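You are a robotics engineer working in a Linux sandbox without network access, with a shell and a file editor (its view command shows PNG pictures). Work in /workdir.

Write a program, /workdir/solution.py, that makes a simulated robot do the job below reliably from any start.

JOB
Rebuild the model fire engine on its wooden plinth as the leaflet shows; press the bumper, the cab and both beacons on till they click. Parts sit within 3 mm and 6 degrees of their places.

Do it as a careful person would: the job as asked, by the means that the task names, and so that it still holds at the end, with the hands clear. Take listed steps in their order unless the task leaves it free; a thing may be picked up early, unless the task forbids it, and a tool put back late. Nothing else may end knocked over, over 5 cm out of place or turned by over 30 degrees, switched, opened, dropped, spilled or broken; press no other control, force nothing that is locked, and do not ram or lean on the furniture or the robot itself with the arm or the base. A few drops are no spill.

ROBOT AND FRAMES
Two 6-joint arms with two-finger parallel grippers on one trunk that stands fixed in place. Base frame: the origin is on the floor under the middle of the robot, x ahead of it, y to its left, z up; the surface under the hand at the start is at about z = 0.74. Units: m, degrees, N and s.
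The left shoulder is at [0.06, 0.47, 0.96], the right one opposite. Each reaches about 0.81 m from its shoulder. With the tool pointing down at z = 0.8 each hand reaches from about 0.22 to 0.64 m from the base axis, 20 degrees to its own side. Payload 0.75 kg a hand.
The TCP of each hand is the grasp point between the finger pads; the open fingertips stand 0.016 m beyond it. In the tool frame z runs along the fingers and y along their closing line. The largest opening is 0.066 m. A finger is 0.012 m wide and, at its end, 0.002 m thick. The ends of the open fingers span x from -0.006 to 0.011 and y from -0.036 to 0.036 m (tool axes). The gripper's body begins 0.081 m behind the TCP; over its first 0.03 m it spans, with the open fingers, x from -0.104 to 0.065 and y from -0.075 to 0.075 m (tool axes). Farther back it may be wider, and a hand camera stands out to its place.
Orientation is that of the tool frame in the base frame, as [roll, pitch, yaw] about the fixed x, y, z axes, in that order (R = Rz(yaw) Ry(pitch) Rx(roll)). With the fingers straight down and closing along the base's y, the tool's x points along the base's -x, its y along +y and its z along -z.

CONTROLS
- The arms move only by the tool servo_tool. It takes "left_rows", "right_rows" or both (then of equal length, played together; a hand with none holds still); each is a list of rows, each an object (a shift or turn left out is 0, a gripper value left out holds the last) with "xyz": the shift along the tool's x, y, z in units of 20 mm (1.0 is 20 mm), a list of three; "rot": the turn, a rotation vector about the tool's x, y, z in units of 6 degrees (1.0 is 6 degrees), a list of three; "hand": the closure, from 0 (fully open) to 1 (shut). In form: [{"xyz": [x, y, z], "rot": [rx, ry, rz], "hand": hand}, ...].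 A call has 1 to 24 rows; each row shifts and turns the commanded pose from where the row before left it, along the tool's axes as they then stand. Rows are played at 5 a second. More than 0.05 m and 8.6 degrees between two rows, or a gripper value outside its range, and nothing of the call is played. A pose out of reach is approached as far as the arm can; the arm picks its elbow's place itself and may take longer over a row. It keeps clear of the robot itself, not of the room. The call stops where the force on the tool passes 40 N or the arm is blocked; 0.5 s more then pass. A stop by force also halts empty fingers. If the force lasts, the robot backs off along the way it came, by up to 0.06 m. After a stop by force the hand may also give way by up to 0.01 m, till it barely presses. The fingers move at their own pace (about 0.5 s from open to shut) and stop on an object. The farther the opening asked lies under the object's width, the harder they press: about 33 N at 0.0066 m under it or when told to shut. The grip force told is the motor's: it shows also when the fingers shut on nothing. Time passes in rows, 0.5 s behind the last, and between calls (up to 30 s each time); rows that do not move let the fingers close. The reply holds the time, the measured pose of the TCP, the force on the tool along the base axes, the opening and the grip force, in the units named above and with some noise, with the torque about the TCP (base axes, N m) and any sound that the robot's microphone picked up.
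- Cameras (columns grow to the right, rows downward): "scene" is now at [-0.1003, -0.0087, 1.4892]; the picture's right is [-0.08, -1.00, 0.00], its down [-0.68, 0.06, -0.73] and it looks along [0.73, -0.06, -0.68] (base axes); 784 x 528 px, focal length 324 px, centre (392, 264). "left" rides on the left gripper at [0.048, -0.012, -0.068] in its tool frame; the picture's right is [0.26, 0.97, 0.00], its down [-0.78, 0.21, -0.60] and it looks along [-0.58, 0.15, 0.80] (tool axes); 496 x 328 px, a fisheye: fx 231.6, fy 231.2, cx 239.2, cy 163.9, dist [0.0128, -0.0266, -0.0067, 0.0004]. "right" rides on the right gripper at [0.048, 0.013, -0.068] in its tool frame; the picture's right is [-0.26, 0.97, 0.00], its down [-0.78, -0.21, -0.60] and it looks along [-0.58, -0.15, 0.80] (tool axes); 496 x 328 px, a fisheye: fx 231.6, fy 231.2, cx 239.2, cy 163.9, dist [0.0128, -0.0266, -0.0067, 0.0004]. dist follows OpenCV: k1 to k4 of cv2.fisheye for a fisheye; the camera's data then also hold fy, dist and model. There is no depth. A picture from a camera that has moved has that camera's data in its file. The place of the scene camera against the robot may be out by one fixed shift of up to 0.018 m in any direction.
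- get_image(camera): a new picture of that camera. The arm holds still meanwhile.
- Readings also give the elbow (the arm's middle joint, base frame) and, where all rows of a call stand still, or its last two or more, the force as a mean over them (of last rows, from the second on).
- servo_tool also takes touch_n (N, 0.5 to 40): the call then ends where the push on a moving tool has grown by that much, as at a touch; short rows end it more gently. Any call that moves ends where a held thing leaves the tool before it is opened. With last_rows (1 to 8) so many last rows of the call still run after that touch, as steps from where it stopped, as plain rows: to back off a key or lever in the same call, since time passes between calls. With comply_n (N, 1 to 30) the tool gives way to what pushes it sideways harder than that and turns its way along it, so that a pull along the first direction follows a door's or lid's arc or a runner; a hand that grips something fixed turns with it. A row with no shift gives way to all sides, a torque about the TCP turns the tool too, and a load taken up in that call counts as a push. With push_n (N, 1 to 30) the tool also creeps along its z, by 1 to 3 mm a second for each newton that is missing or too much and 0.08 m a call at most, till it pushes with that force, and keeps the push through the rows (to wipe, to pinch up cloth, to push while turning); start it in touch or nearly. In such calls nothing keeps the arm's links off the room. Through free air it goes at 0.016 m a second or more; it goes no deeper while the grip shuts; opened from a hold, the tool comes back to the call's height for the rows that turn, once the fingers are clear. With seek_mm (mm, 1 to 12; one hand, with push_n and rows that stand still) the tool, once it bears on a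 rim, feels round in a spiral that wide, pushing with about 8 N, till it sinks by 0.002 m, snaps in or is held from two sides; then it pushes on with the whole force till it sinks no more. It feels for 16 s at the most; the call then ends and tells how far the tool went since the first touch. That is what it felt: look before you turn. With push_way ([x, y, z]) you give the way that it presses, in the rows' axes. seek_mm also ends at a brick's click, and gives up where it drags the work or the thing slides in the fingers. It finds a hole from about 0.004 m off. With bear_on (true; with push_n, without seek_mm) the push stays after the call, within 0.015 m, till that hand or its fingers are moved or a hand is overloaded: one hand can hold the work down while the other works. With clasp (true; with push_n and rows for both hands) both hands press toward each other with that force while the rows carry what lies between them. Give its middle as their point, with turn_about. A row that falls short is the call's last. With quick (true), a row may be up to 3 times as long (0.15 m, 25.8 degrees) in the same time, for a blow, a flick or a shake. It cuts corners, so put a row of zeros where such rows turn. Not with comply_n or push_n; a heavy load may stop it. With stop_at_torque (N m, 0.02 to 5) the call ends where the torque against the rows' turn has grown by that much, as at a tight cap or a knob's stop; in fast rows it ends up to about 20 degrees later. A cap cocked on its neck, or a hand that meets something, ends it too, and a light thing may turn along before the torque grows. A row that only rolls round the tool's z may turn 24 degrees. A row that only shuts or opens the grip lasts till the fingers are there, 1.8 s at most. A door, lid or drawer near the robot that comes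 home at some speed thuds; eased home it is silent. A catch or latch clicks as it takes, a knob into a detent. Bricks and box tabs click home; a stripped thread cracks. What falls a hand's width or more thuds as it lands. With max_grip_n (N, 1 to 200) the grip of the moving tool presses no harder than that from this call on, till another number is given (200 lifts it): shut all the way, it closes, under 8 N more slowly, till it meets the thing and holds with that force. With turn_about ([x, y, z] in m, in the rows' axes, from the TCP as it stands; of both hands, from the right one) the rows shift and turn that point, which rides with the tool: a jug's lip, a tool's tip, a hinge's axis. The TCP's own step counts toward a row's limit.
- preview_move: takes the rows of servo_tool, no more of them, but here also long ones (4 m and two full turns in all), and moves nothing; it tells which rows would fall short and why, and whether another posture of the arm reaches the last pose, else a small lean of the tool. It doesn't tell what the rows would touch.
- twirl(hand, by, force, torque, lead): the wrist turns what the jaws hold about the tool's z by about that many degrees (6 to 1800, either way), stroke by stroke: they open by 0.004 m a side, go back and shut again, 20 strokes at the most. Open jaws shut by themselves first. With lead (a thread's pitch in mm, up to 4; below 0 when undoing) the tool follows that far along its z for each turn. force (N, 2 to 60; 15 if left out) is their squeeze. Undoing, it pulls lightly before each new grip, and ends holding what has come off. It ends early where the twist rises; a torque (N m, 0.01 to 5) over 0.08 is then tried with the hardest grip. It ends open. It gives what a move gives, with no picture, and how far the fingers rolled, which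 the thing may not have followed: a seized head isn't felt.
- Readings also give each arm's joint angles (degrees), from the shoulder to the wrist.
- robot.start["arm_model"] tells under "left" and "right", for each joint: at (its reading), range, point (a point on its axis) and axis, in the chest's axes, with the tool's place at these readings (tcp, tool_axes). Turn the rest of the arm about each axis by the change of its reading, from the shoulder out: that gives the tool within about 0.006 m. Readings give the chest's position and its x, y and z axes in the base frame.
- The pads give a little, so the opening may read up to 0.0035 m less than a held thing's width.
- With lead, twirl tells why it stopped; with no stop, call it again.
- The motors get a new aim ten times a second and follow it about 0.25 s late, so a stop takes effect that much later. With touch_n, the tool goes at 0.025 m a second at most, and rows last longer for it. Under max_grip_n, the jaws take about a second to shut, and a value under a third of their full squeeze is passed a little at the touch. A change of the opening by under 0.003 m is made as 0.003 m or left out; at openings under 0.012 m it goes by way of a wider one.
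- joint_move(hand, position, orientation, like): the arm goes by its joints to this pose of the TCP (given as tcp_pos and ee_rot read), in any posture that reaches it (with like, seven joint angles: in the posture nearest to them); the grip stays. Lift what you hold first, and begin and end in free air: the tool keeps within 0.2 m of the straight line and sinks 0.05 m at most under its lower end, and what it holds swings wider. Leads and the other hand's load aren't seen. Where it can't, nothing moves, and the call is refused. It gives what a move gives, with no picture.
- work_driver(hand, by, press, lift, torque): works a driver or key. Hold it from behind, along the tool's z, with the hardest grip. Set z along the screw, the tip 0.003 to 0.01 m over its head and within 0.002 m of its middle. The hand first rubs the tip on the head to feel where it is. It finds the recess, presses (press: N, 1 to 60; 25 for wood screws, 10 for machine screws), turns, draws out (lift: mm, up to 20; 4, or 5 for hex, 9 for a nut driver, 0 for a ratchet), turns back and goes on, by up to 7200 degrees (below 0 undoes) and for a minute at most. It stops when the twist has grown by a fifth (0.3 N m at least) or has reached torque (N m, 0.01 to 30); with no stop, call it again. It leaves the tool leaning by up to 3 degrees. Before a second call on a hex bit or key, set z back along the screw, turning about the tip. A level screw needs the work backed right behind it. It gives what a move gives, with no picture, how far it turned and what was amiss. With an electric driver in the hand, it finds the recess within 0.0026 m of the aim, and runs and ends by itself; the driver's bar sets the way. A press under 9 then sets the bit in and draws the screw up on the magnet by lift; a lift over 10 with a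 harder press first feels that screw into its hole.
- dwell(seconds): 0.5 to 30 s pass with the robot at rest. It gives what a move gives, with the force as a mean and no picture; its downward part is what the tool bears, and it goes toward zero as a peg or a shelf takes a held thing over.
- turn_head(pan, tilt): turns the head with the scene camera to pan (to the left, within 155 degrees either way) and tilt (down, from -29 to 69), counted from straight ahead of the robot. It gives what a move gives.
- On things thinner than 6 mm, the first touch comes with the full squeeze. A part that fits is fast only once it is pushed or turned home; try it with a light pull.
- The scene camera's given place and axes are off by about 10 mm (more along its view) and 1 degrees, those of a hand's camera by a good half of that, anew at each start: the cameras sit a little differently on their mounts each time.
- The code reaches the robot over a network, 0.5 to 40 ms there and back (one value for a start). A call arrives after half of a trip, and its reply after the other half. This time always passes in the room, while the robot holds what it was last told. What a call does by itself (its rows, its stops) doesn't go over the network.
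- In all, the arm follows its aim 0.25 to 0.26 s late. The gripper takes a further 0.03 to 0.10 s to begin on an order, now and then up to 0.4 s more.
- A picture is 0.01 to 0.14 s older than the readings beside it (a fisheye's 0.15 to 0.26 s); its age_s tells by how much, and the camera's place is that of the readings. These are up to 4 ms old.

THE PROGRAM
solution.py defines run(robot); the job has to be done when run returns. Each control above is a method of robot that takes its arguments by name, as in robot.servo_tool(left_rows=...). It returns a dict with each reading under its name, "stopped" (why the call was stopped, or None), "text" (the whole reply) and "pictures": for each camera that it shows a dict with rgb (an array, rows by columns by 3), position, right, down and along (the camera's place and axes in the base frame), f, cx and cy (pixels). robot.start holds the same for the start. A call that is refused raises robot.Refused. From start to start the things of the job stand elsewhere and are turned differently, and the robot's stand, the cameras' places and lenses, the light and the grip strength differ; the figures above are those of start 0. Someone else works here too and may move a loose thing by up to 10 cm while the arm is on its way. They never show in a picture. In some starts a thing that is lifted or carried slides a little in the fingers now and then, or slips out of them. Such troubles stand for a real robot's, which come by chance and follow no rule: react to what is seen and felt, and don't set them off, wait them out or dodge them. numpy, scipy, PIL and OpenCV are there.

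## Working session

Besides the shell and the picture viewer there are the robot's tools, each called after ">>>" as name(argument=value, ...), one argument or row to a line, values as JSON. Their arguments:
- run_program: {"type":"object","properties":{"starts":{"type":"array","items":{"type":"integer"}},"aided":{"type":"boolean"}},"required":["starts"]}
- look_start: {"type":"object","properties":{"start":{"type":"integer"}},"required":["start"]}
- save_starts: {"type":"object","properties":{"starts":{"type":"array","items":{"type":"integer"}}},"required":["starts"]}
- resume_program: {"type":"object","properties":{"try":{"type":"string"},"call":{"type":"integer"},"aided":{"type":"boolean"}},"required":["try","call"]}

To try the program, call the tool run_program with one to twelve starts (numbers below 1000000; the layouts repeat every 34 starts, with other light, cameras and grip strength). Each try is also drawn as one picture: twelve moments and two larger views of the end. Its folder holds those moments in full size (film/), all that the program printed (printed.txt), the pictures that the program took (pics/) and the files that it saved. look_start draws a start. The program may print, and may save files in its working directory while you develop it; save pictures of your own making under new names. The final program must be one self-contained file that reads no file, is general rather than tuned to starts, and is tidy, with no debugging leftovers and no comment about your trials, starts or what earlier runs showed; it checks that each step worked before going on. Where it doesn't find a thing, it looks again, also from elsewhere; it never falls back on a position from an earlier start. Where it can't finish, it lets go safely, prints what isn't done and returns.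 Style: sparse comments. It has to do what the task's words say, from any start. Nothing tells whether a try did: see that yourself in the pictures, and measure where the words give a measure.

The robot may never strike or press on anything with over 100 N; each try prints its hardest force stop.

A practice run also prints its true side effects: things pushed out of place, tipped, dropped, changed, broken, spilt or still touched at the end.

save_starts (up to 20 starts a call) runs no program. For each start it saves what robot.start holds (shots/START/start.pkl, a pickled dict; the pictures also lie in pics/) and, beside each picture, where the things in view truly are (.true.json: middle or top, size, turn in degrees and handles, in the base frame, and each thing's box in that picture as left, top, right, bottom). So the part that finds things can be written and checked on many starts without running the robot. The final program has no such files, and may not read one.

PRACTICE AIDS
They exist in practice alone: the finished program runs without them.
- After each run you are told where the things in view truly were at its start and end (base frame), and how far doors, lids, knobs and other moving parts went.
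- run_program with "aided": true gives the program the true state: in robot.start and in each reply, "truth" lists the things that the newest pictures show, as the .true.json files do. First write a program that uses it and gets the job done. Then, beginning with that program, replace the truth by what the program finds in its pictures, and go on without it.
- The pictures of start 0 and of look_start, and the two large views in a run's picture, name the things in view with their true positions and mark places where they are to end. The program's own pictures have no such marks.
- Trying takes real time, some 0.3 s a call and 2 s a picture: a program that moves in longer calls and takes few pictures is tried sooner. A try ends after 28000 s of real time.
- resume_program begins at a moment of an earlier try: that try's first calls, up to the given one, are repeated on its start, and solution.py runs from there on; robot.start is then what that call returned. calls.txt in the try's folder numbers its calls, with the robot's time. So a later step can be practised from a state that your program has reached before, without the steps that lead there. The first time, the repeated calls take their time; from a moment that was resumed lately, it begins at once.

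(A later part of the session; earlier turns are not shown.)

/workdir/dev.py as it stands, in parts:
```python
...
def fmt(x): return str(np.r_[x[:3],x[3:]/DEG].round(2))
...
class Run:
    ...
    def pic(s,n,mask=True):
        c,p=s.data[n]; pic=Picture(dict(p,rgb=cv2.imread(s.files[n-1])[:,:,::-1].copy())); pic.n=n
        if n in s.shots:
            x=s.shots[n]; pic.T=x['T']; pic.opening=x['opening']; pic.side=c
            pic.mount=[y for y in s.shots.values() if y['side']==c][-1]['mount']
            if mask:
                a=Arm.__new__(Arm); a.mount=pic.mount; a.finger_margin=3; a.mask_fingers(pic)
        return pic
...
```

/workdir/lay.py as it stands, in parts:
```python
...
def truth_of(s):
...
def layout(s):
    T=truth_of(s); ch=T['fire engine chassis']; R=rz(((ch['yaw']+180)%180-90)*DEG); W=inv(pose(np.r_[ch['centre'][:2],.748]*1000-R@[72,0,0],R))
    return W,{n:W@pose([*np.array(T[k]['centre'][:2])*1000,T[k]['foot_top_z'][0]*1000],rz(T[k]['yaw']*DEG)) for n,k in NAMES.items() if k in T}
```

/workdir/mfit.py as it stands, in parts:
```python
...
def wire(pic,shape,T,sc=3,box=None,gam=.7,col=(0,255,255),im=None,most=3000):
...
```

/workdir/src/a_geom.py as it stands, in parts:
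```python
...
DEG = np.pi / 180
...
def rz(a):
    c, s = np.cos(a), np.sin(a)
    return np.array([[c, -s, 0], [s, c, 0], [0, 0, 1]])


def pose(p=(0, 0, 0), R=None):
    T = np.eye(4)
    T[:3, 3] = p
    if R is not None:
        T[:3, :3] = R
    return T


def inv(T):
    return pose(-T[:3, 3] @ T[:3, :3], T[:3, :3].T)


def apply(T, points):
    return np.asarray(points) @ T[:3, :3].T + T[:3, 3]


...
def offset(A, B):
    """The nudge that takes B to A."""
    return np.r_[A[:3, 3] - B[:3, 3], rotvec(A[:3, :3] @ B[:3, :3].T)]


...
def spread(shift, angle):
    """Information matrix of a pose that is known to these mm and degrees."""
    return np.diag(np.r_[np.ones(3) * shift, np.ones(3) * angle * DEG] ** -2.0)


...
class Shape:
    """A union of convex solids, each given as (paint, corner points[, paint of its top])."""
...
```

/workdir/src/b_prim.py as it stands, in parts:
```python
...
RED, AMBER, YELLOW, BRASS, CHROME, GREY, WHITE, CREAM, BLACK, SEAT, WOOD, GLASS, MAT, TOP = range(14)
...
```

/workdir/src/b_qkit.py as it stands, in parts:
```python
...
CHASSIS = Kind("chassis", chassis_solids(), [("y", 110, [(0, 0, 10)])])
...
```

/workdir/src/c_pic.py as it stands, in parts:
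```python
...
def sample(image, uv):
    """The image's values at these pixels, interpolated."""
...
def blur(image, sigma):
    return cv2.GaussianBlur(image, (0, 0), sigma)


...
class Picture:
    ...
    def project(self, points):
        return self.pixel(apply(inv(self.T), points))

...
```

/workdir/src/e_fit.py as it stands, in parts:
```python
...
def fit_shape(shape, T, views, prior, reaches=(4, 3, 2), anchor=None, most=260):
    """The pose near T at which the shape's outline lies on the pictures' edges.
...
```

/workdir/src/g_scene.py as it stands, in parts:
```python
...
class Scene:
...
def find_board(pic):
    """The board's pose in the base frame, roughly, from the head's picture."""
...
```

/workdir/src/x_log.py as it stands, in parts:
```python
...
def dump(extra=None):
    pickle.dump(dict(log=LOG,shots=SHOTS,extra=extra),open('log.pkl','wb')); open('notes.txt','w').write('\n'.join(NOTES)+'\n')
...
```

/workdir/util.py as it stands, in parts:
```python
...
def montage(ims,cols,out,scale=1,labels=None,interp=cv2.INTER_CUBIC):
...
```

```bash
cd /workdir; cat src/x_log.py src/y2.py dev.py lay.py c1.py util.py mk.sh
```

```text
import pickle, time, traceback
np.set_printoptions(suppress=True, linewidth=220, precision=2)
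LOG=[]; NOTES=[]
def fmt(x): return ' '.join('%.2f'%v for v in np.r_[x[:3],x[3:]/DEG])
def note(*a): NOTES.append('[%d] '%len(LOG)+' '.join(str(x) for x in a))
class Spy:
    def __init__(s,robot):
        s.robot=robot; s.start=robot.start; s.Refused=robot.Refused; s.truth={}; s.n=0; s.see(robot.start); s.cpu=0
    def see(s,r):
        for t in r.get('truth') or []:
            k=t['name']
            if 'beacon' in k:
                ks=[n for n in s.truth if 'beacon' in n]
                d=[np.linalg.norm(np.array(s.truth[n]['centre'])-t['centre']) for n in ks]
                k=ks[int(np.argmin(d))] if ks and (min(d)<.005 or len(ks)==2) else 'amber beacon %d'%len(ks)
            s.truth[k]=t
    def __getattr__(s,name):
        def call(**kw):
            r=getattr(s.robot,name)(**kw); s.see(r); d=dict(r)
            if r.get('pictures'):
                d['pictures']={}
                for c,p in r['pictures'].items(): s.n+=1; d['pictures'][c]={k:v for k,v in p.items() if k!='rgb'}; d['pictures'][c]['n']=s.n
            LOG.append((name,kw,d))
            odd=[l for l in r.get('text','').split('\n') if l and not l.startswith(('time','left','right','chest','head','stops so','stopped in'))]
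            if name!='get_image' and (odd or r.get('stopped')): note('   >>',name,str(r.get('stopped'))[:110],odd)
            return r
        return call
NAMES={'bumper':'front bumper','headlight panel':'headlight panel','siren':'siren','bell':'brass bell','interior':'cab interior','cab':'fire engine cab','left beacon':'amber beacon 0','right beacon':'amber beacon 1','cradle':'boom cradle','engine cover':'engine cover','ladder':'yellow ladder','locker':'tool locker','turret':'boom turret','main boom':'main boom','basket boom':'basket boom','basket':'rescue basket','chassis':'fire engine chassis'}
SHOTS=[]
_look=Arm.look
def look(self):
    g=self.cal.camera(self.q); p=_look(self); p.n=self.robot.n
    if not p.sure or np.abs(offset(p.T,g)[:3]).max()>1.5: note('   look',self.side,p.n,p.sure,fmt(offset(p.T,g)))
    SHOTS.append(dict(n=p.n,side=self.side,T=p.T,mount=self.mount,opening=p.opening,call=len(LOG),things=[(t.kind.name,t.T) for t in self.scene.things if t.kind],load=(self.load.thing.kind.name,self.load.place) if self.load else None))
    return p
Arm.look=look
_settle=Arm.settle
def settle(self,goal,point=PAD,**k):
    n=len(LOG); m=self.miss(goal,point); r=_settle(self,goal,point,**k); note('   settle',r,len(LOG)-n,m,'->',self.miss(goal,point),offset(self.tool,goal)[3:]/DEG,'trim',self.trim/DEG); return r
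Arm.settle=settle
def dump(extra=None):
    pickle.dump(dict(log=LOG,shots=SHOTS,extra=extra),open('log.pkl','wb')); open('notes.txt','w').write('\n'.join(NOTES)+'\n')
def truth_pose(b,name):
    t=b.robot.truth[NAMES[name]]; return b.W@pose([*np.array(t['centre'][:2])*1000,t['foot_top_z'][0]*1000],rz(t['yaw']*DEG))
def aided_start(b):
    b.start(); ch=b.robot.truth['fire engine chassis']; R=rz(((ch['yaw']+180)%180-90)*DEG); b.W=inv(pose(np.r_[ch['centre'][:2],.748]*1000-R@[72,0,0],R))
    b.scene.things.append(Thing(Shape([(WHITE,np.array([(205+x,y,z-8) for x,z in ((0,0),(100,285),(200,0)) for y in (-290,290)]))],4),pose()))
    b.parts['chassis']=Thing(CHASSIS.shape,truth_pose(b,'chassis'),CHASSIS); b.scene.things.append(b.parts['chassis']); b.done=[]
    pics=[p for arm in b.arms for p in b.survey(arm)]
    for arm in b.arms: note(arm.side,'sightings',arm.cal.sightings,'mount vs kin',fmt(offset(arm.mount,nudge(arm.cal.mount,arm.cal.x[12:18]))))
    c=b.parts['chassis']; T0=c.T; c.pictures=[p for p in pics if np.linalg.norm(p.T[:2,3]-c.T[:2,3])<260]
    c.T,_,sh=b.scene.fit(c,c.pictures,rest_prior(c,4,2),reaches=(6,4,3,2),most=700); note('chassis',fmt(offset(c.T,T0)),sh,c.T[:2,3])
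    b.W=c.T@inv(T0)@b.W
    for n,k,*_ in STEPS:
        if NAMES[n] in b.robot.truth:
            b.parts[n]=Thing(k.shape,resting(k.shape,truth_pose(b,n)),k); b.scene.things.append(b.parts[n])
    for n,k,*_ in STEPS:
        if n in b.parts:
            t=b.parts[n]; T0=t.T; t.pictures=sorted([p for p in pics if p.shows(p.project(t.centre))],key=lambda p:np.linalg.norm(p.T[:3,3]-t.centre))[:3]
            t.T,_,sh=b.scene.fit(t,t.pictures,rest_prior(t,4,3),reaches=(7,5,3,2)); t.T=resting(k.shape,t.T); note(n,len(t.pictures),fmt(offset(t.T,T0)),'%.2f'%sh)
_in_hand=Builder.in_hand
def in_hand(self,arm,pic):
    P=arm.load.place; r=_in_hand(self,arm,pic); note('   in hand',pic.n,fmt(offset(arm.load.place,P)),'share %.2f'%r,'width %.1f'%arm.width,arm.reply[arm.side+'_grasp_force']); return r
Builder.in_hand=in_hand
_check=Builder.check
def check(self,thing,pic,**k):
    P=thing.T; r=_check(self,thing,pic,**k); note('   check',pic.n,fmt(offset(thing.T,P)),'share %.2f'%r); return r
Builder.check=check


def state(arm,goal,point):
    return '%s rot %s F %s w %.1f'%(arm.miss(goal,point),offset(arm.tool,goal)[3:]/DEG,arm.reply[arm.side+'_force'],arm.width)
def place(b,step,p):
    arm=p.arm; t=arm.load.thing; k=t.kind
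    n0=len(LOG)
    def goal(): return b.seat(step)@p.goal_spin@inv(arm.load.place)
    def peek():
        pic=arm.look(); S=b.seat(step); b.watch(step,pic,arm); note('   watch',pic.n,fmt(offset(b.seat(step),S))); b.in_hand(arm,pic)
    arm.travel(raised(goal(),k.entry+(40 if k.name=='cab' else 22))); peek()
    point=arm.load.place[:3,3]
    if k.name in('bumper','turret'):
        for i in range(6):
            q=arm.q; arm.read(arm.robot.dwell(seconds=.5)); pic=Picture(arm.robot.get_image(camera=arm.side)['pictures'][arm.side]); g=sight_grid(pic,arm.cal.camera(arm.q),arm.cal.doubt(arm.q)+np.linalg.inv(spread(1,.3)))
            note('   dwell',(arm.q-q)/DEG,arm.reply[arm.side+'_force'],g and fmt(offset(g[0],arm.cal.camera(arm.q))))
    if k.name=='cab':
        for dz in (40,32,24,18): arm.settle(raised(goal(),dz),point,within=1)
    arm.step(raised(goal(),k.entry+7),point); arm.settle(raised(goal(),k.entry+4),point,within=.8); peek()
    arm.settle(raised(goal(),k.entry+2),point,within=.5)
    for dz in np.arange(k.entry+.5,-3,-1.5):
        arm.step(raised(goal(),dz),point,learn=dz>1 and arm.miss(goal(),point)[2]<dz+3); note('   down %.1f'%dz,state(arm,goal(),point))
    way=(-arm.reading[2,:3]).tolist()
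    def seek(**k):
        if arm.send([{}]*3,push_way=way,**k): note('   NOT STOPPED',arm.robot.preview_move(**{arm.side+'_rows':[{}]})['text']); arm.jump(arm.q)
        note('   SEEK',k,state(arm,goal(),point))
    if arm.miss(goal(),point)[2]>(3.6 if k.press else 1.5): peek(); seek(push_n=8,seek_mm=4)
    for f in (12,17,22) if k.press else ():
        if any('snap' in e[2].get('heard','')+e[2]['text'].split('heard')[-1][:20] for e in LOG[n0:]): break
        seek(push_n=f,seek_mm=1)
    arm.relax(); peek(); note('   end',state(arm,goal(),point))
    tool=arm.tool; op=next((o for o in (arm.width+12,arm.width+7) if b.scene.hand_gap(tool,min(o,OPEN),[t],3)>1.5),arm.width+3.3)
    arm.grip(min(op,OPEN)); arm.load=None; t.T=b.seat(step)@p.goal_spin; b.done.append(step[0]); note('   open',state(arm,t.T@p.grasp,point))
    for dz in (3,7): arm.step(raised(tool,dz)); note('   up',arm.miss(tool))
    arm.glide([raised(tool,35)],pace=10); arm.grip(OPEN)
    pic=arm.look(); T,_,sh=b.scene.fit(t,[pic],spread(np.array([.5,.5,3]),3),reaches=(8,5,3,2)); note('   RESULT',step[0],pic.n,fmt(offset(T,t.T)),'%.2f'%sh,b.robot.truth.get(NAMES[step[0]]))
def run(robot):
    b=Builder(Spy(robot))
    try:
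        aided_start(b); L,R=b.arms; last=None
        for step in STEPS:
            n=step[0]
            if n not in b.parts or step[2] not in b.done+['chassis']: continue
            t=b.parts[n]; p=plan_transfer(b.arms,b.scene,t,t.T,b.seat(step)); note(n,p and (p.arm.side,round(p.cost,1),p.width,p.opening,p.grasp[:3,2]))
            if not p: continue
            if last and last is not p.arm: b.park(last)
            last=p.arm; b.pick(t,p)
            if p.arm.width<3: p.arm.load=None; p.arm.grip(OPEN); continue
            place(b,step,p)
        b.park(last)
    except Exception: note(traceback.format_exc()); print(traceback.format_exc())
    finally: dump()
import os
os.environ['OPENBLAS_NUM_THREADS']='1'
import glob,pickle,sys,time,json
from util import montage,lastrun,loadlog
for f in sorted(glob.glob('/workdir/src/[a-w]_*.py')): exec(compile(open(f).read(),f,'exec'))
np.set_printoptions(suppress=True,linewidth=200,precision=2)
SHO={'left':np.array([60,470,960.]),'right':np.array([60,-470,960.])}
def readpose(r,h): return pose(1000*np.array(r[h+'_tcp_pos']),Rotation.from_euler('xyz',r[h+'_ee_rot'],degrees=True).as_matrix())
def fmt(x): return str(np.r_[x[:3],x[3:]/DEG].round(2))
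KINDS={k.name:k for k in [CHASSIS]+[s[1] for s in STEPS]}
class Run:
    def __init__(s,d):
        s.d=d if os.path.isdir(d) else '/workdir/runs/'+d; D=pickle.load(open(s.d+'/log.pkl','rb')); s.log,s.extra=D['log'],D['extra']; s.shots={x['n']:x for x in D['shots']}
        s.data={p['n']:(c,p) for _,_,r in s.log for c,p in (r.get('pictures') or {}).items()}
        s.files=sorted(f for f in glob.glob(s.d+'/pics/*.png') if '/000_' not in f)
    def pic(s,n,mask=True):
        c,p=s.data[n]; pic=Picture(dict(p,rgb=cv2.imread(s.files[n-1])[:,:,::-1].copy())); pic.n=n
        if n in s.shots:
            x=s.shots[n]; pic.T=x['T']; pic.opening=x['opening']; pic.side=c
            pic.mount=[y for y in s.shots.values() if y['side']==c][-1]['mount']
            if mask:
                a=Arm.__new__(Arm); a.mount=pic.mount; a.finger_margin=3; a.mask_fingers(pic)
        return pic
    def show(s,n,sc=2,only=None):
        from mfit import wire
        pic=s.pic(n,False); x=s.shots.get(n); im=cv2.resize((255*np.clip(pic.rgb/255*1.15,0,1)**.7).astype(np.uint8),None,fx=sc,fy=sc,interpolation=cv2.INTER_CUBIC)
        if not x or only==(): return im
        tool=pic.T@inv(pic.mount)
        for F in finger_poses(tool,x['opening']): im=wire(pic,FINGERTIP,F,sc,im=im,col=(255,0,255)) if np.linalg.det(F)>0 else wire(pic,Shape([(0,FINGER.solids[0][1]*[1,-1,1])]),F@np.diag([1,-1,1,1]),sc,im=im,col=(255,0,255))
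        pic=s.pic(n)
        for k,T in x['things']:
            if x['load'] and k==x['load'][0] or only and k not in only: continue
            if apply(inv(pic.T),T[:3,3])[2]>-50: im=wire(pic,KINDS[k].shape,T,sc,im=im)
        if x['load']: im=wire(pic,KINDS[x['load'][0]].shape,tool@x['load'][1],sc,im=im,col=(255,255,0))
        return im
from dev import *
def truth_of(s):
    out={}
    for c in ('scene','left','right'):
        for t in json.load(open('shots/%d/pics/000_%s.true.json'%(s,c)))['things']:
            k=t['name']
            if 'beacon' in k:
                ks=[n for n in out if 'beacon' in n and np.hypot(*(np.array(out[n]['centre'])-t['centre'])[:2])<0.005]
                k=ks[0] if ks else 'amber beacon %d'%sum('beacon' in n for n in out)
            out[k]=t
    return out
if __name__=='__main__':
    names=set()
    for s in range(34):
        T=truth_of(s); names|=set(T)
        f=lambda n:[(np.round(np.array(t['centre'])*1000).astype(int).tolist(),t['yaw']) for k,t in T.items() if n in k]
        print(s,len(T),f('board'),f('chassis'),f('leaflet'))
    print(names)
NAMES={'bumper':'front bumper','headlight panel':'headlight panel','siren':'siren','bell':'brass bell','interior':'cab interior','cab':'fire engine cab','left beacon':'amber beacon 0','right beacon':'amber beacon 1','cradle':'boom cradle','engine cover':'engine cover','ladder':'yellow ladder','locker':'tool locker','turret':'boom turret','main boom':'main boom','basket boom':'basket boom','basket':'rescue basket','chassis':'fire engine chassis'}
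def layout(s):
    T=truth_of(s); ch=T['fire engine chassis']; R=rz(((ch['yaw']+180)%180-90)*DEG); W=inv(pose(np.r_[ch['centre'][:2],.748]*1000-R@[72,0,0],R))
    return W,{n:W@pose([*np.array(T[k]['centre'][:2])*1000,T[k]['foot_top_z'][0]*1000],rz(T[k]['yaw']*DEG)) for n,k in NAMES.items() if k in T}
from dev import *
from lay import NAMES
PN='RED AMBER YELLOW BRASS CHROME GREY WHITE CREAM BLACK SEAT WOOD GLASS MAT TOP'.split()
def feats(pic):
    l=np.log(blur(pic.rgb,0.8)+10); f=np.stack([l[...,0]-l[...,1],l[...,2]-l[...,1],l.mean(2)],2)
    m=grown(pic.green,-3)&pic.free
    return f-np.median(f[m],0),np.median(f[m],0)
if __name__=='__main__':
  out=[]
  for s in (1,3,4,5,9,14,21,22,28,33):
    r=Run('015_start%d'%s); parts=r.extra['parts']; tr=r.extra['truth']; kinds={n:k for n,k,*_ in STEPS}; kinds['chassis']=CHASSIS
    mats=[]
    for n in range(3,24):
        if n==13: continue
        pic=r.pic(n); f,m=feats(pic); mats.append(m)
        rays=pic.ray(pic.pixels).reshape(-1,3)@pic.T[:3,:3].T; eye=pic.T[:3,3]
        t=-eye[2]/np.minimum(rays[:,2],-1e-3); P=eye+rays*t[:,None]; out_=(np.abs(P[:,:2])-BOARD).max(1)
        lab=np.where(out_<-3,MAT*100,np.where((out_>20)&(P[:,0]>-170)&(P[:,0]<380)&(np.abs(P[:,1])<530)&((P[:,0]<190)|(np.abs(P[:,1])>330)),TOP*100,-1)); depth=t.copy()
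        for j,(name,T) in enumerate(parts.items()):
            d,p,nr=kinds[name].shape.cast(apply(inv(T),eye),rays@T[:3,:3]); h=d<depth; depth[h]=d[h]
            lab[h]=-1 if tr[NAMES[name]]['tilt']>3 else (p*100+j*2+(nr[:,2]>.7))[h]
        L=lab.reshape(f.shape[:2]).astype(np.float32); K=np.ones((3,3),np.uint8); ok=(cv2.erode(L,K)==cv2.dilate(L,K))&pic.free&(L>=0)&(depth.reshape(L.shape)<380)
        ok&=(L<MAT*100)&((L<WOOD*100)|(L>=GLASS*100)|(np.random.rand(*L.shape)<.2))|(np.random.rand(*L.shape)<.03)
        names=list(parts)
        out.append(np.c_[np.full(ok.sum(),s),L[ok]//100,L[ok]%2,[list(NAMES).index(names[int(v)]) for v in (L[ok]%100)//2],f[ok]].astype(np.float32))
    print(s,np.mean(mats[:10],0),np.std(mats[:10],0),np.mean(mats[10:],0))
  np.save('v/col.npy',np.vstack(out))
import json,pickle,numpy as np,cv2,glob,os
from scipy.spatial.transform import Rotation as Rot
def loadpic(path):
    d=json.load(open(path[:-4]+'.json'))
    d['rgb']=cv2.imread(path)[:,:,::-1].copy()
    for k in ('position','right','down','along'): d[k]=np.array(d[k],float)
    return d
def camR(p):
    R=np.stack([p['right'],p['down'],p['along']],1)
    U,_,V=np.linalg.svd(R); return U@V
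def ray(p,uv):
    uv=np.atleast_2d(np.array(uv,float))
    x=(uv[:,0]-p['cx'])/p['f']; y=(uv[:,1]-p['cy'])/p.get('fy',p['f'])
    if p.get('model')=='fisheye':
        td=np.hypot(x,y); t=td.copy(); k=p['dist']
        for _ in range(10):
            t2=t*t; t=td/(1+t2*(k[0]+t2*(k[1]+t2*(k[2]+t2*k[3]))))
        s=np.sin(t)/np.maximum(td,1e-9)
        d=np.stack([x*s,y*s,np.cos(t)],1)
    else:
        d=np.stack([x,y,np.ones_like(x)],1); d/=np.linalg.norm(d,axis=1,keepdims=True)
    return d@camR(p).T
def onz(p,uv,z):
    d=ray(p,uv); return p['position']+d*((z-p['position'][2])/d[:,2])[:,None]
def montage(ims,cols,out,scale=1,labels=None,interp=cv2.INTER_CUBIC):
    ims=[cv2.resize(i,None,fx=scale,fy=scale,interpolation=interp) if scale!=1 else i.copy() for i in ims]
    h=max(i.shape[0] for i in ims); w=max(i.shape[1] for i in ims)
    rows=(len(ims)+cols-1)//cols
    W=np.zeros((rows*h,cols*w,3),np.uint8)
    for k,i in enumerate(ims):
        i=np.ascontiguousarray(i)
        if labels is not None: cv2.putText(i,str(labels[k]),(3,14),0,0.5,(255,255,0),1)
        W[(k//cols)*h:(k//cols)*h+i.shape[0],(k%cols)*w:(k%cols)*w+i.shape[1]]=i
    cv2.imwrite(out,W[:,:,::-1])
def lastrun(k=-1): return sorted(glob.glob('/workdir/runs/*'))[k]
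def loadlog(d=None):
    return pickle.load(open((d or lastrun())+'/log.pkl','rb'))
def pics(L):
    return [(e['tag'],c,p,e) for e in L for c,p in e['pictures'].items() if e['tag']!='start']
def proj(p,X):
    X=(np.atleast_2d(X)-p['position'])@camR(p)
    if p.get('model')=='fisheye':
        r=np.hypot(X[:,0],X[:,1]); t=np.arctan2(r,X[:,2]); t2=t*t; k=p['dist']
        s=t*(1+t2*(k[0]+t2*(k[1]+t2*(k[2]+t2*k[3]))))/np.maximum(r,1e-9)
    else: s=1/X[:,2]
    return np.stack([X[:,0]*s*p['f']+p['cx'],X[:,1]*s*p.get('fy',p['f'])+p['cy']],1)
#!/bin/bash
cd /workdir; cat src/[a-w]_*.py $(for f in "$@"; do echo src/$f.py; done) > solution.py; python3 -m py_compile solution.py
```

```bash
cd /workdir; cat > s1.py <<'E'
from dev import *
r=Run(sys.argv[1]); ns=[int(a) for a in sys.argv[2:]]
montage([r.pic(n,False).rgb.astype(np.uint8) for n in ns],4,'v/a.png',labels=ns)
E
python3 s1.py 015_start4 3 4 5 6 7 8 9 10 11 14 15 16 17 18 19 20; python3 -c "
from dev import *
r=Run('015_start4'); cv2.imwrite('v/b.png',cv2.resize(r.pic(1).rgb.astype(np.uint8)[:,:,::-1],None,fx=2,fy=2,interpolation=cv2.INTER_CUBIC)); print(r.extra.keys())"
```

```text
dict_keys(['W', 'truth', 'overview', 'parts', 'cal'])
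```

View /workdir/v/a.png

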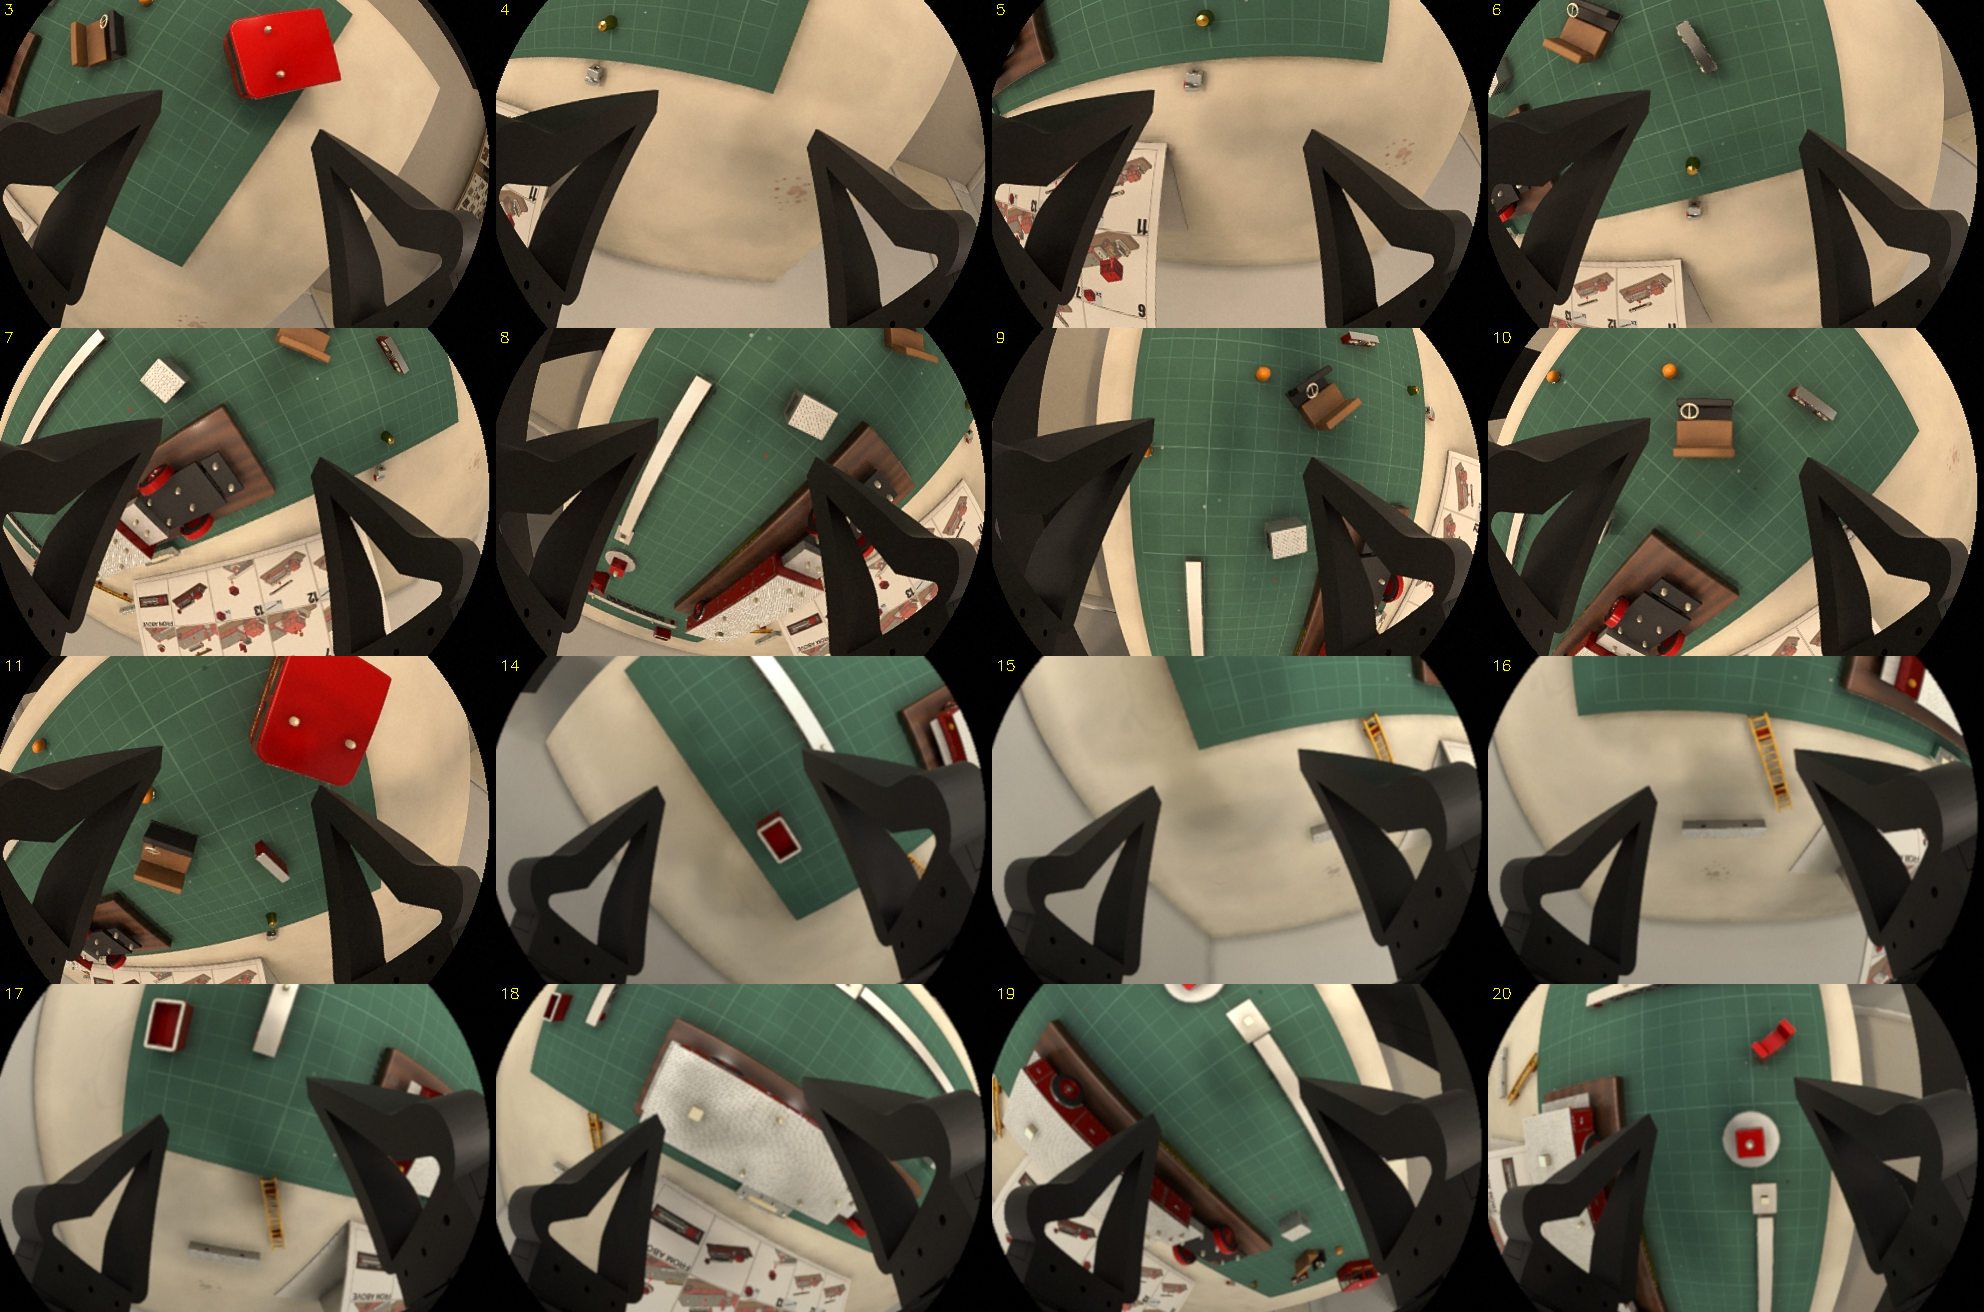

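View /workdir/v/b.png

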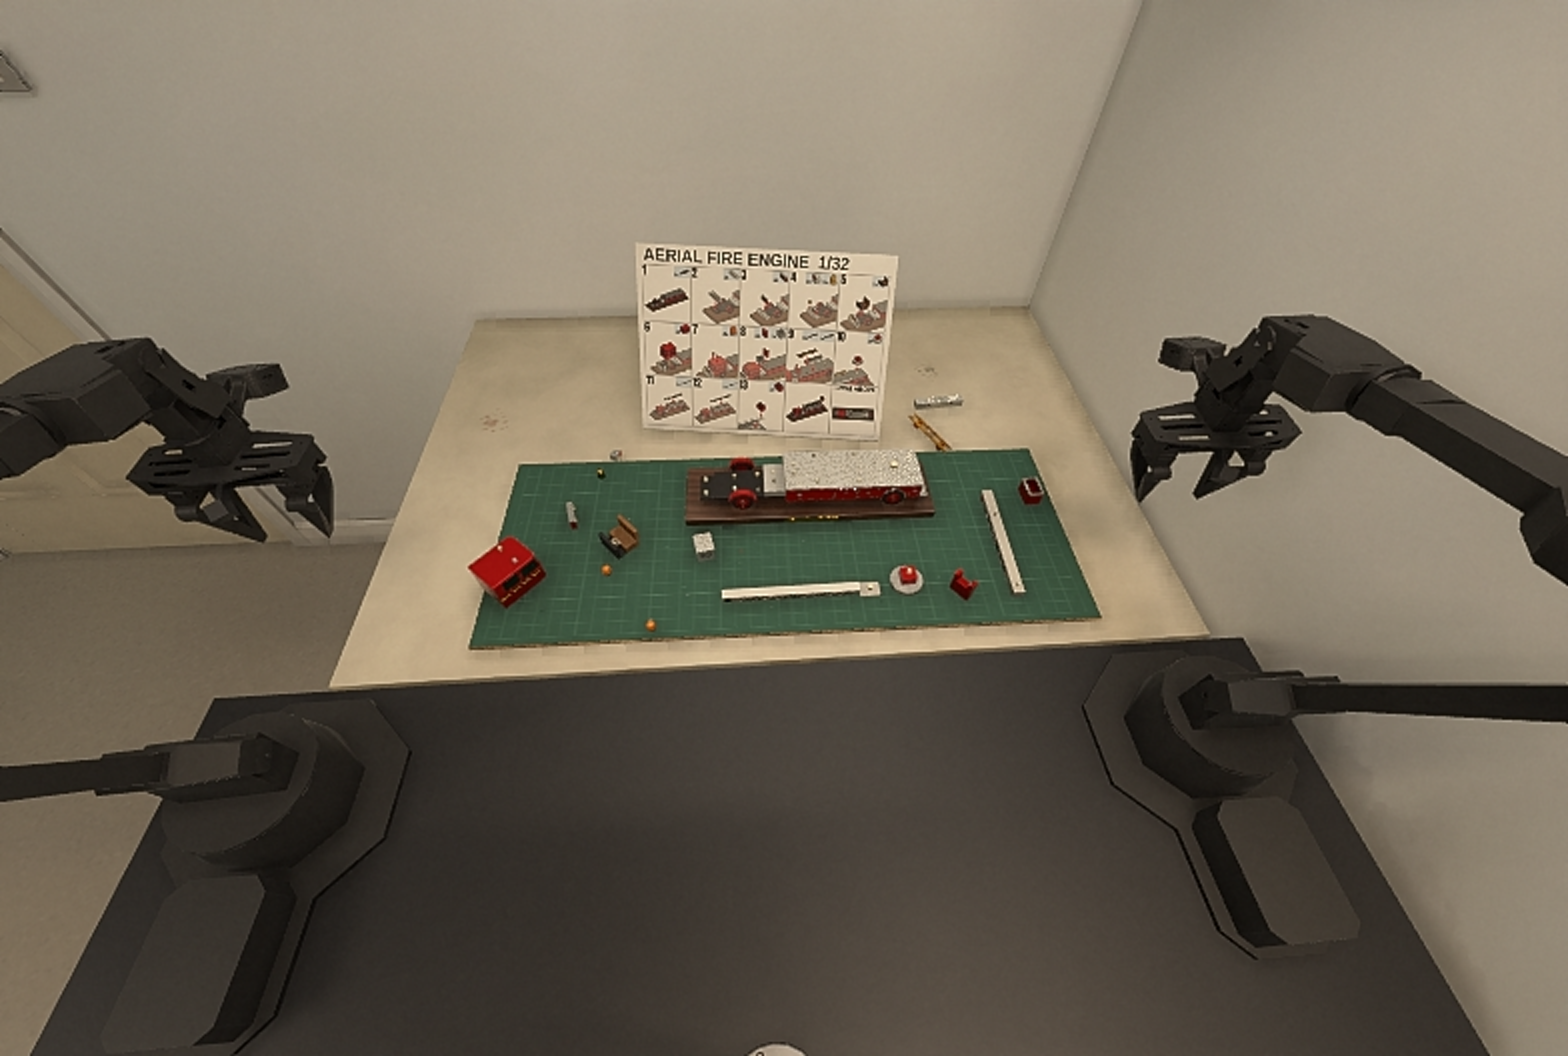

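```bash
cd /workdir; cat > e1.py <<'E'
from lay import *
names=set()
for s in range(34):
    T=truth_of(s); W,P=layout(s); names|=set(T)
    t=[v for k,v in T.items() if 'leaflet' in k][0]
    if s==0: print(t)
    c=apply(W,np.array(t['centre'])*1000); yw=(t['yaw']+np.arctan2(W[1,0],W[0,0])/DEG)
    print(s,c.round(),round(yw,1),t.get('size'),'board in base',inv(W)[:2,3].round(),round(np.arctan2(W[0,1],W[0,0])/DEG,1))
print(names)
E
python3 e1.py
```

```text
Traceback (most recent call last):
  File "/workdir/e1.py", line 5, in <module>
    t=[v for k,v in T.items() if 'leaflet' in k][0]
      ~~~~~~~~~~~~~~~~~~~~~~~~~~~~~~~~~~~~~~~~~~^^^
IndexError: list index out of range
```

```bash
cd /workdir; cat > e1.py <<'E'
from lay import *
from mfit import wire
print(set(truth_of(0)))
B=Scene().board.shape
ims=[]
for s in (1,3,4,5,9,14,21,22,28,33):
    r=Run('015_start%d'%s); pic=r.pic(1); T0=find_board(pic); W=r.extra['W']
    T=T0
    # the doubt is about the camera, not the board
    C=pic.told; 
    lever=np.eye(6); d=T0[:3,3]-C[:3,3]; lever[:3,3:]=-np.cross(np.eye(3),d).T*-1
    P=lever@np.linalg.inv(spread(12,1.2))@lever.T+np.linalg.inv(spread(np.array([40,40,.1]),np.array([.01,.01,5])))
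    T,info,sh=fit_shape(B,T0,[(pic,np.eye(4),[])],np.linalg.inv(P),(10,7,5,3,2,2),most=500)
    pic.T=inv(T)@pic.told
    ch=r.extra['parts']['chassis']; Tc,_,sc=fit_shape(CHASSIS.shape,ch,[(pic,np.eye(4),[])],spread(np.array([5,5,.1]),np.array([.1,.1,2])),(4,3,2),most=700)
    print(s,fmt(offset(T,T0)),round(sh,2),'vs truth',fmt(offset(T,inv(W))),'chassis',fmt(offset(Tc,ch)),round(sc,2))
    # ortho of table
    x,y=np.meshgrid(np.arange(700,-350,-2.),np.arange(750,-750,-2.),indexing='ij')
    o=sample(pic.rgb,pic.project(np.stack([x,y,np.full_like(x,-8)],2))).astype(np.uint8).copy()
    for v in range(-300,700,100): cv2.line(o,(0,(700-v)//2),(12,(700-v)//2),(255,0,0)); cv2.putText(o,str(v),(14,(700-v)//2+4),0,.35,(255,0,0))
    for v in range(-700,750,100): cv2.line(o,((750-v)//2,0),((750-v)//2,12),(255,0,0)); cv2.putText(o,str(v),((750-v)//2-10,24),0,.35,(255,0,0))
    cv2.rectangle(o,((750-490)//2,(700-350)//2),((750+490)//2,(700+185)//2),(0,0,255))
    ims.append(o); pickle.dump(pic.T,open('v/ov%d.pkl'%s,'wb'))
montage(ims[:9],3,'v/a.png',.85)
E
python3 e1.py
```

```text
{'boom turret', 'tool locker', 'fire engine cab', 'siren', 'basket boom', 'front bumper', 'cab interior', 'rescue basket', 'brass bell', 'boom cradle', 'headlight panel', 'amber beacon 0', 'main boom', 'fire engine chassis', 'yellow ladder', 'engine cover'}
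1 [ 4.97 -2.63 -1.64  0.15 -0.21  0.22] 0.68 vs truth [-2.75 19.32 -1.66  0.16 -0.22  0.21] chassis [ 1.18  0.3   0.   -0.   -0.   -0.29] 0.73
3 [ 9.36 -7.2  -5.04  1.63  0.56  1.87] 0.6 vs truth [ 6.19 -8.99 -5.03  1.65  0.53  3.35] chassis [-2.05  5.39 -0.   -0.   -0.   -0.7 ] 0.7
4 [ 19.8  -12.57 -24.76   1.02  -0.24   0.52] 0.72 vs truth [ 24.5   52.14 -24.76   1.02  -0.24   0.26] chassis [ 6.37  0.33  0.   -0.    0.   -0.38] 0.56
5 [ 22.25   1.33 -24.58  -0.92   0.47  -1.2 ] 0.83 vs truth [  4.09 -11.58 -24.58  -0.92   0.46  -3.08] chassis [ 0.95 -0.51  0.    0.    0.   -0.88] 0.41
9 [ 9.01 -5.19 -7.71  0.48  0.12  0.52] 0.79 vs truth [  5.93 -33.13  -7.7    0.5    0.12  -1.49] chassis [ 0.83 -0.16  0.   -0.   -0.   -0.26] 0.77
14 [ 13.78   0.86 -17.51  -0.61   0.77  -0.25] 0.85 vs truth [-21.01   5.6  -17.51  -0.6    0.76   0.72] chassis [ 0.66  0.74 -0.   -0.   -0.   -0.13] 0.77
21 [ 1.51 -4.81 -0.31  0.78 -0.7   0.67] 0.8 vs truth [-16.57   3.82  -0.31   0.78  -0.7   -0.38] chassis [ 2.3   0.03 -0.   -0.   -0.    0.09] 0.8
22 [ 6.99 -0.11 -6.39 -0.12  0.13 -0.14] 0.81 vs truth [-11.03  -9.29  -6.41  -0.11   0.11  -0.67] chassis [ 0.71  0.27  0.   -0.   -0.   -0.17] 0.74
28 [ 2.85  3.03 -0.66 -0.93  0.34 -0.56] 0.76 vs truth [ -9.37 -22.26  -0.66  -0.92   0.33  -0.62] chassis [ 0.51  0.69  0.    0.   -0.   -0.18] 0.72
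33 [ 9.31 -5.34 -9.65  0.29  0.4   0.15] 0.81 vs truth [-1.99 -5.83 -9.66  0.3   0.39 -0.88] chassis [ 0.79  0.26 -0.   -0.   -0.   -0.2 ] 0.76
```

View /workdir/v/a.png

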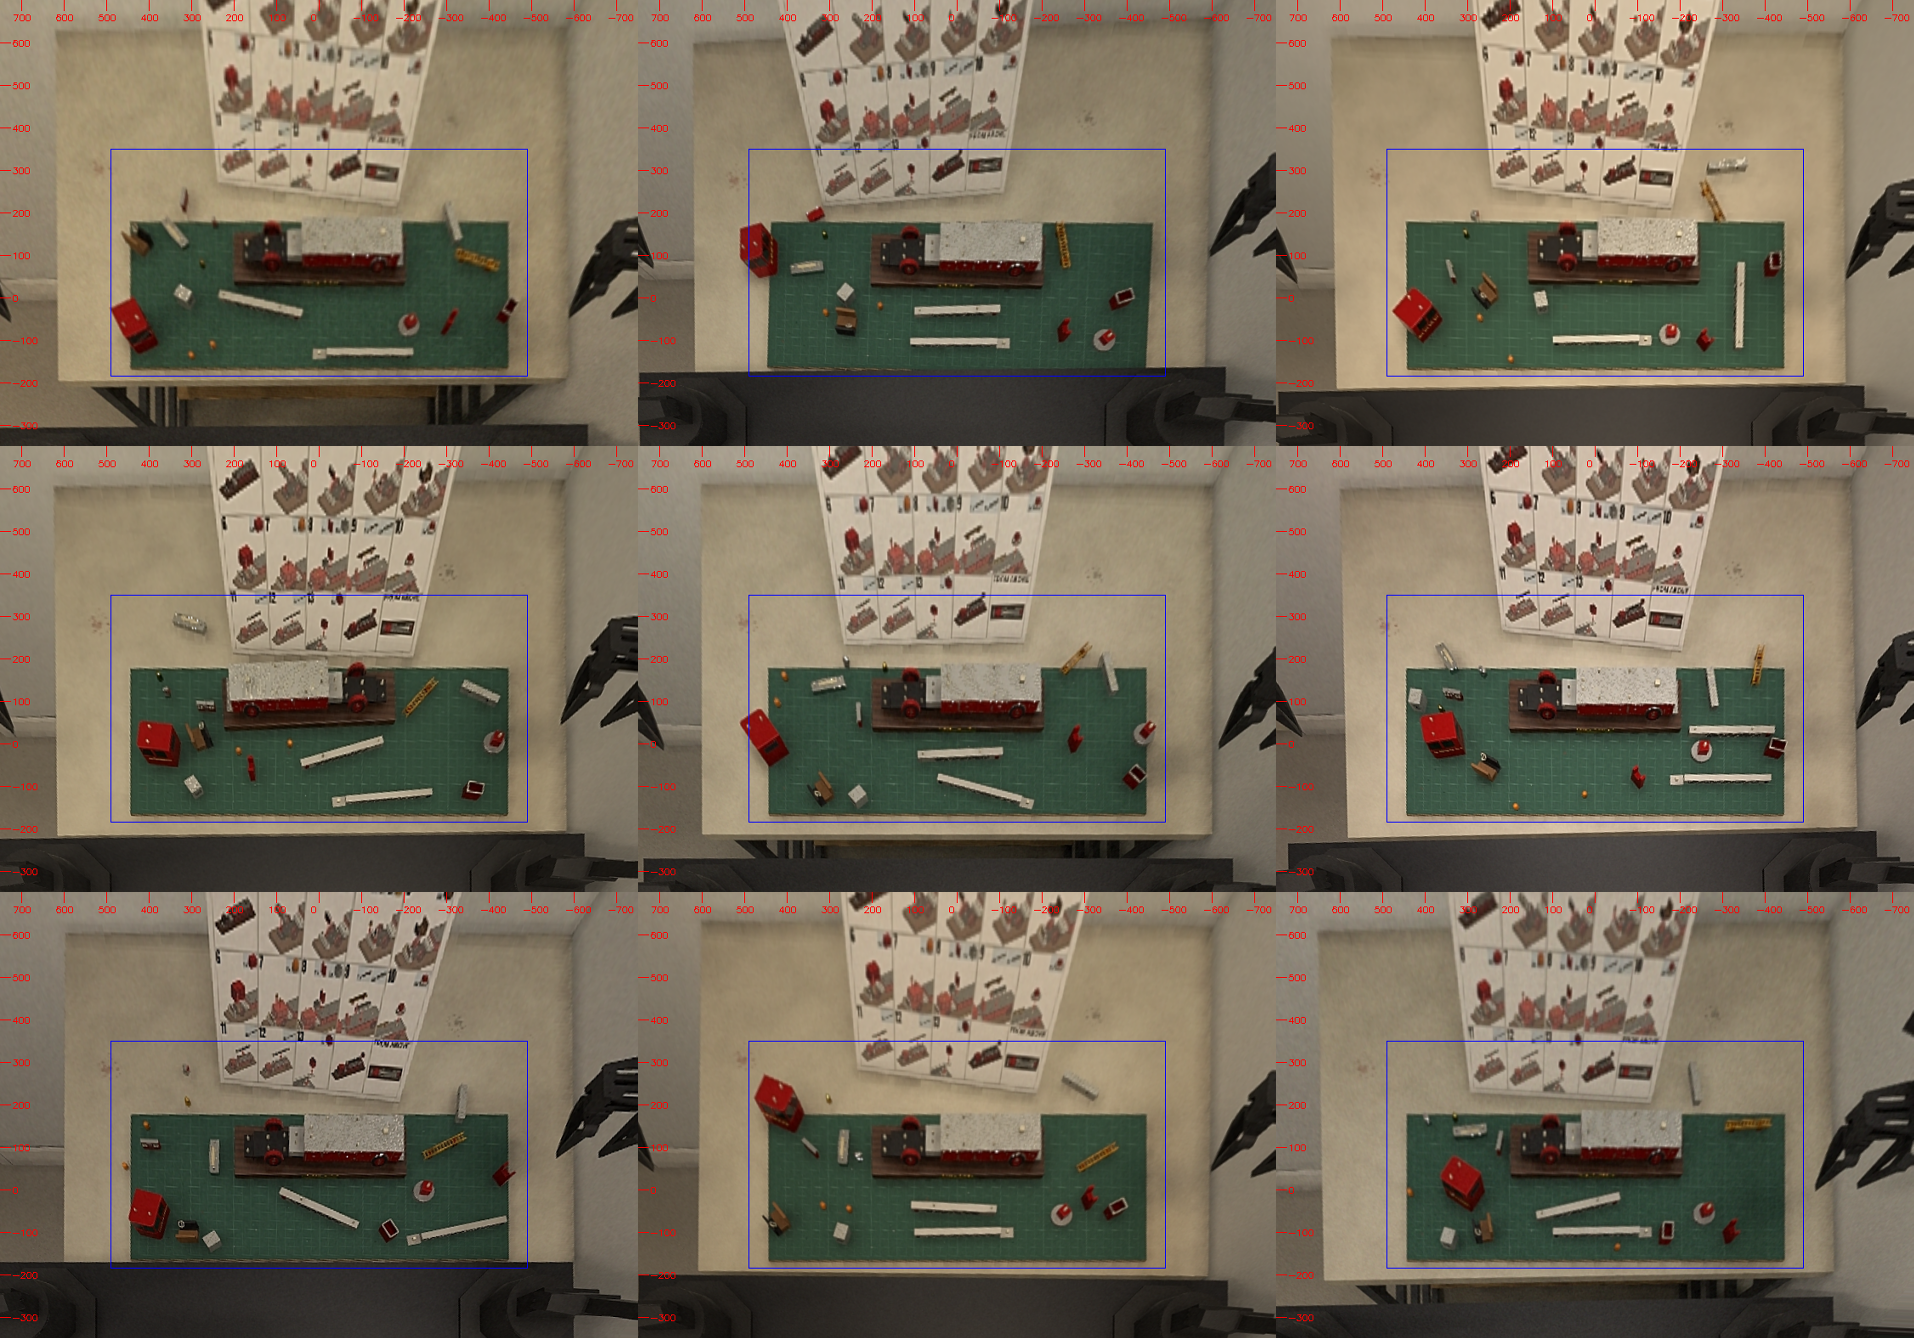

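```bash
cd /workdir; cat > e2.py <<'E'
from lay import *
from mfit import wire
def easel_shape(w=211,h=300,lean=18,back=190):
    top=(h*np.sin(lean*DEG),h*np.cos(lean*DEG))
    return Shape([(WHITE,np.array([(x,y,z) for x,z in ((0,0),top,(back,0)) for y in (-w,w)]))],4),top
E,top=easel_shape()
def find_easel(pic):
    g=np.log(pic.rgb.sum(2)+30); t=np.minimum(blur(np.abs(blur(g,.6)-blur(g,2)),2)/.025,1)
    v,u=(a.ravel() for a in np.meshgrid(np.linspace(-.09,1.09,14),np.linspace(-1.14,1.14,20)))
    inside=(np.abs(u)<1)&(np.abs(v-.5)<.5); w=np.where(inside,1/inside.sum(),-(v>0)/(~inside).sum()) if 0 else np.where(inside,1.,np.where(v>0,-2.,-.5))
    P=np.c_[v*top[0],u*211,v*top[1]]
    x,y=(a.ravel() for a in np.meshgrid(np.arange(170,420,6.),np.arange(-250,250,6.)))
    best=[]
    for yaw in np.arange(-24,25,3)*DEG:
        s=sample(t,pic.project((P@rz(yaw).T)[None]+np.c_[x,y,0*x-8][:,None]))@w; k=s.argmax(); best.append((s[k],pose((x[k],y[k],-8),rz(yaw))))
    return max(best,key=lambda b:b[0])
if __name__=='__main__':
  ims=[]
  for s in (1,3,4,5,9,14,21,22,28,33):
    r=Run('015_start%d'%s); pic=r.pic(1); pic.T=pickle.load(open('v/ov%d.pkl'%s,'rb'))
    t0=time.time(); sc,T=find_easel(pic); t1=time.time()-t0
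    prior=spread(np.array([15,15,.1]),np.array([.1,.1,4]))
    T2,_,sh=fit_shape(E,T,[(pic,np.eye(4),[])],prior,(5,3,2))
    pics=[r.pic(n) for n in range(3,24) if n!=13]
    T3,_,sh3=fit_shape(E,T2,[(p,np.eye(4),[]) for p in pics+[pic]],prior,(9,7,5,3,2))
    print(s,round(sc),round(t1,1),T[:2,3],fmt(offset(T2,T)),round(sh,2),fmt(offset(T3,T2)),round(sh3,2))
    if s in (4,9,21):
        ims.append(wire(pic,E,T3,2)[130:130+328*2,300:300+992][::1,::1])
        for n in (5,7,16,18,19): ims.append(wire(r.pic(n),E,T3,2))
  montage(ims,4,'v/a.png',.5)
E
python3 e2.py
```

```text
1 118 1.3 [242.   8.] [-0.88  5.49 -0.    0.   -0.   -4.04] 0.56 [ 3.53 13.22 -0.    0.01  0.01 -1.17] 0.53
3 119 1.2 [236.  86.] [ 1.04  4.75 -0.    0.   -0.   -2.41] 0.5 [-5.73  3.68  0.   -0.    0.   -1.53] 0.38
4 132 0.9 [236.  44.] [ 1.31 -0.65  0.    0.    0.   -0.8 ] 0.64 [ -1.79 -12.78   0.     0.02   0.01  -0.49] 0.57
5 124 1.0 [206. -22.] [ 3.62  5.5   0.    0.    0.   -1.03] 0.63 [ 0.3   6.31  0.   -0.01  0.01  0.08] 0.54
9 125 1.0 [224.  50.] [11.63  2.83 -0.   -0.   -0.    0.68] 0.56 [ 1.62  1.03  0.01  0.    0.   -0.03] 0.55
14 134 1.4 [242. -10.] [-0.65  3.72 -0.    0.   -0.   -1.63] 0.46 [ 1.91 10.8  -0.   -0.01  0.   -3.41] 0.5
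21 125 1.2 [230.  14.] [-0.09  0.2   0.    0.    0.   -0.32] 0.59 [1.98 7.14 0.   0.01 0.01 0.07] 0.53
22 133 1.3 [254.   8.] [ 7.54 11.57  0.   -0.    0.   -1.54] 0.59 [-4.74  2.13 -0.    0.02  0.   -2.37] 0.47
28 115 1.4 [206.  74.] [10.58  4.78 -0.    0.   -0.   -0.45] 0.6 [-0.02  2.39 -0.    0.    0.   -0.33] 0.47
33 132 1.2 [230. -22.] [ 4.07 -5.57  0.   -0.   -0.    2.41] 0.5 [ -3.89 -10.11   0.     0.    -0.     1.21] 0.4
```

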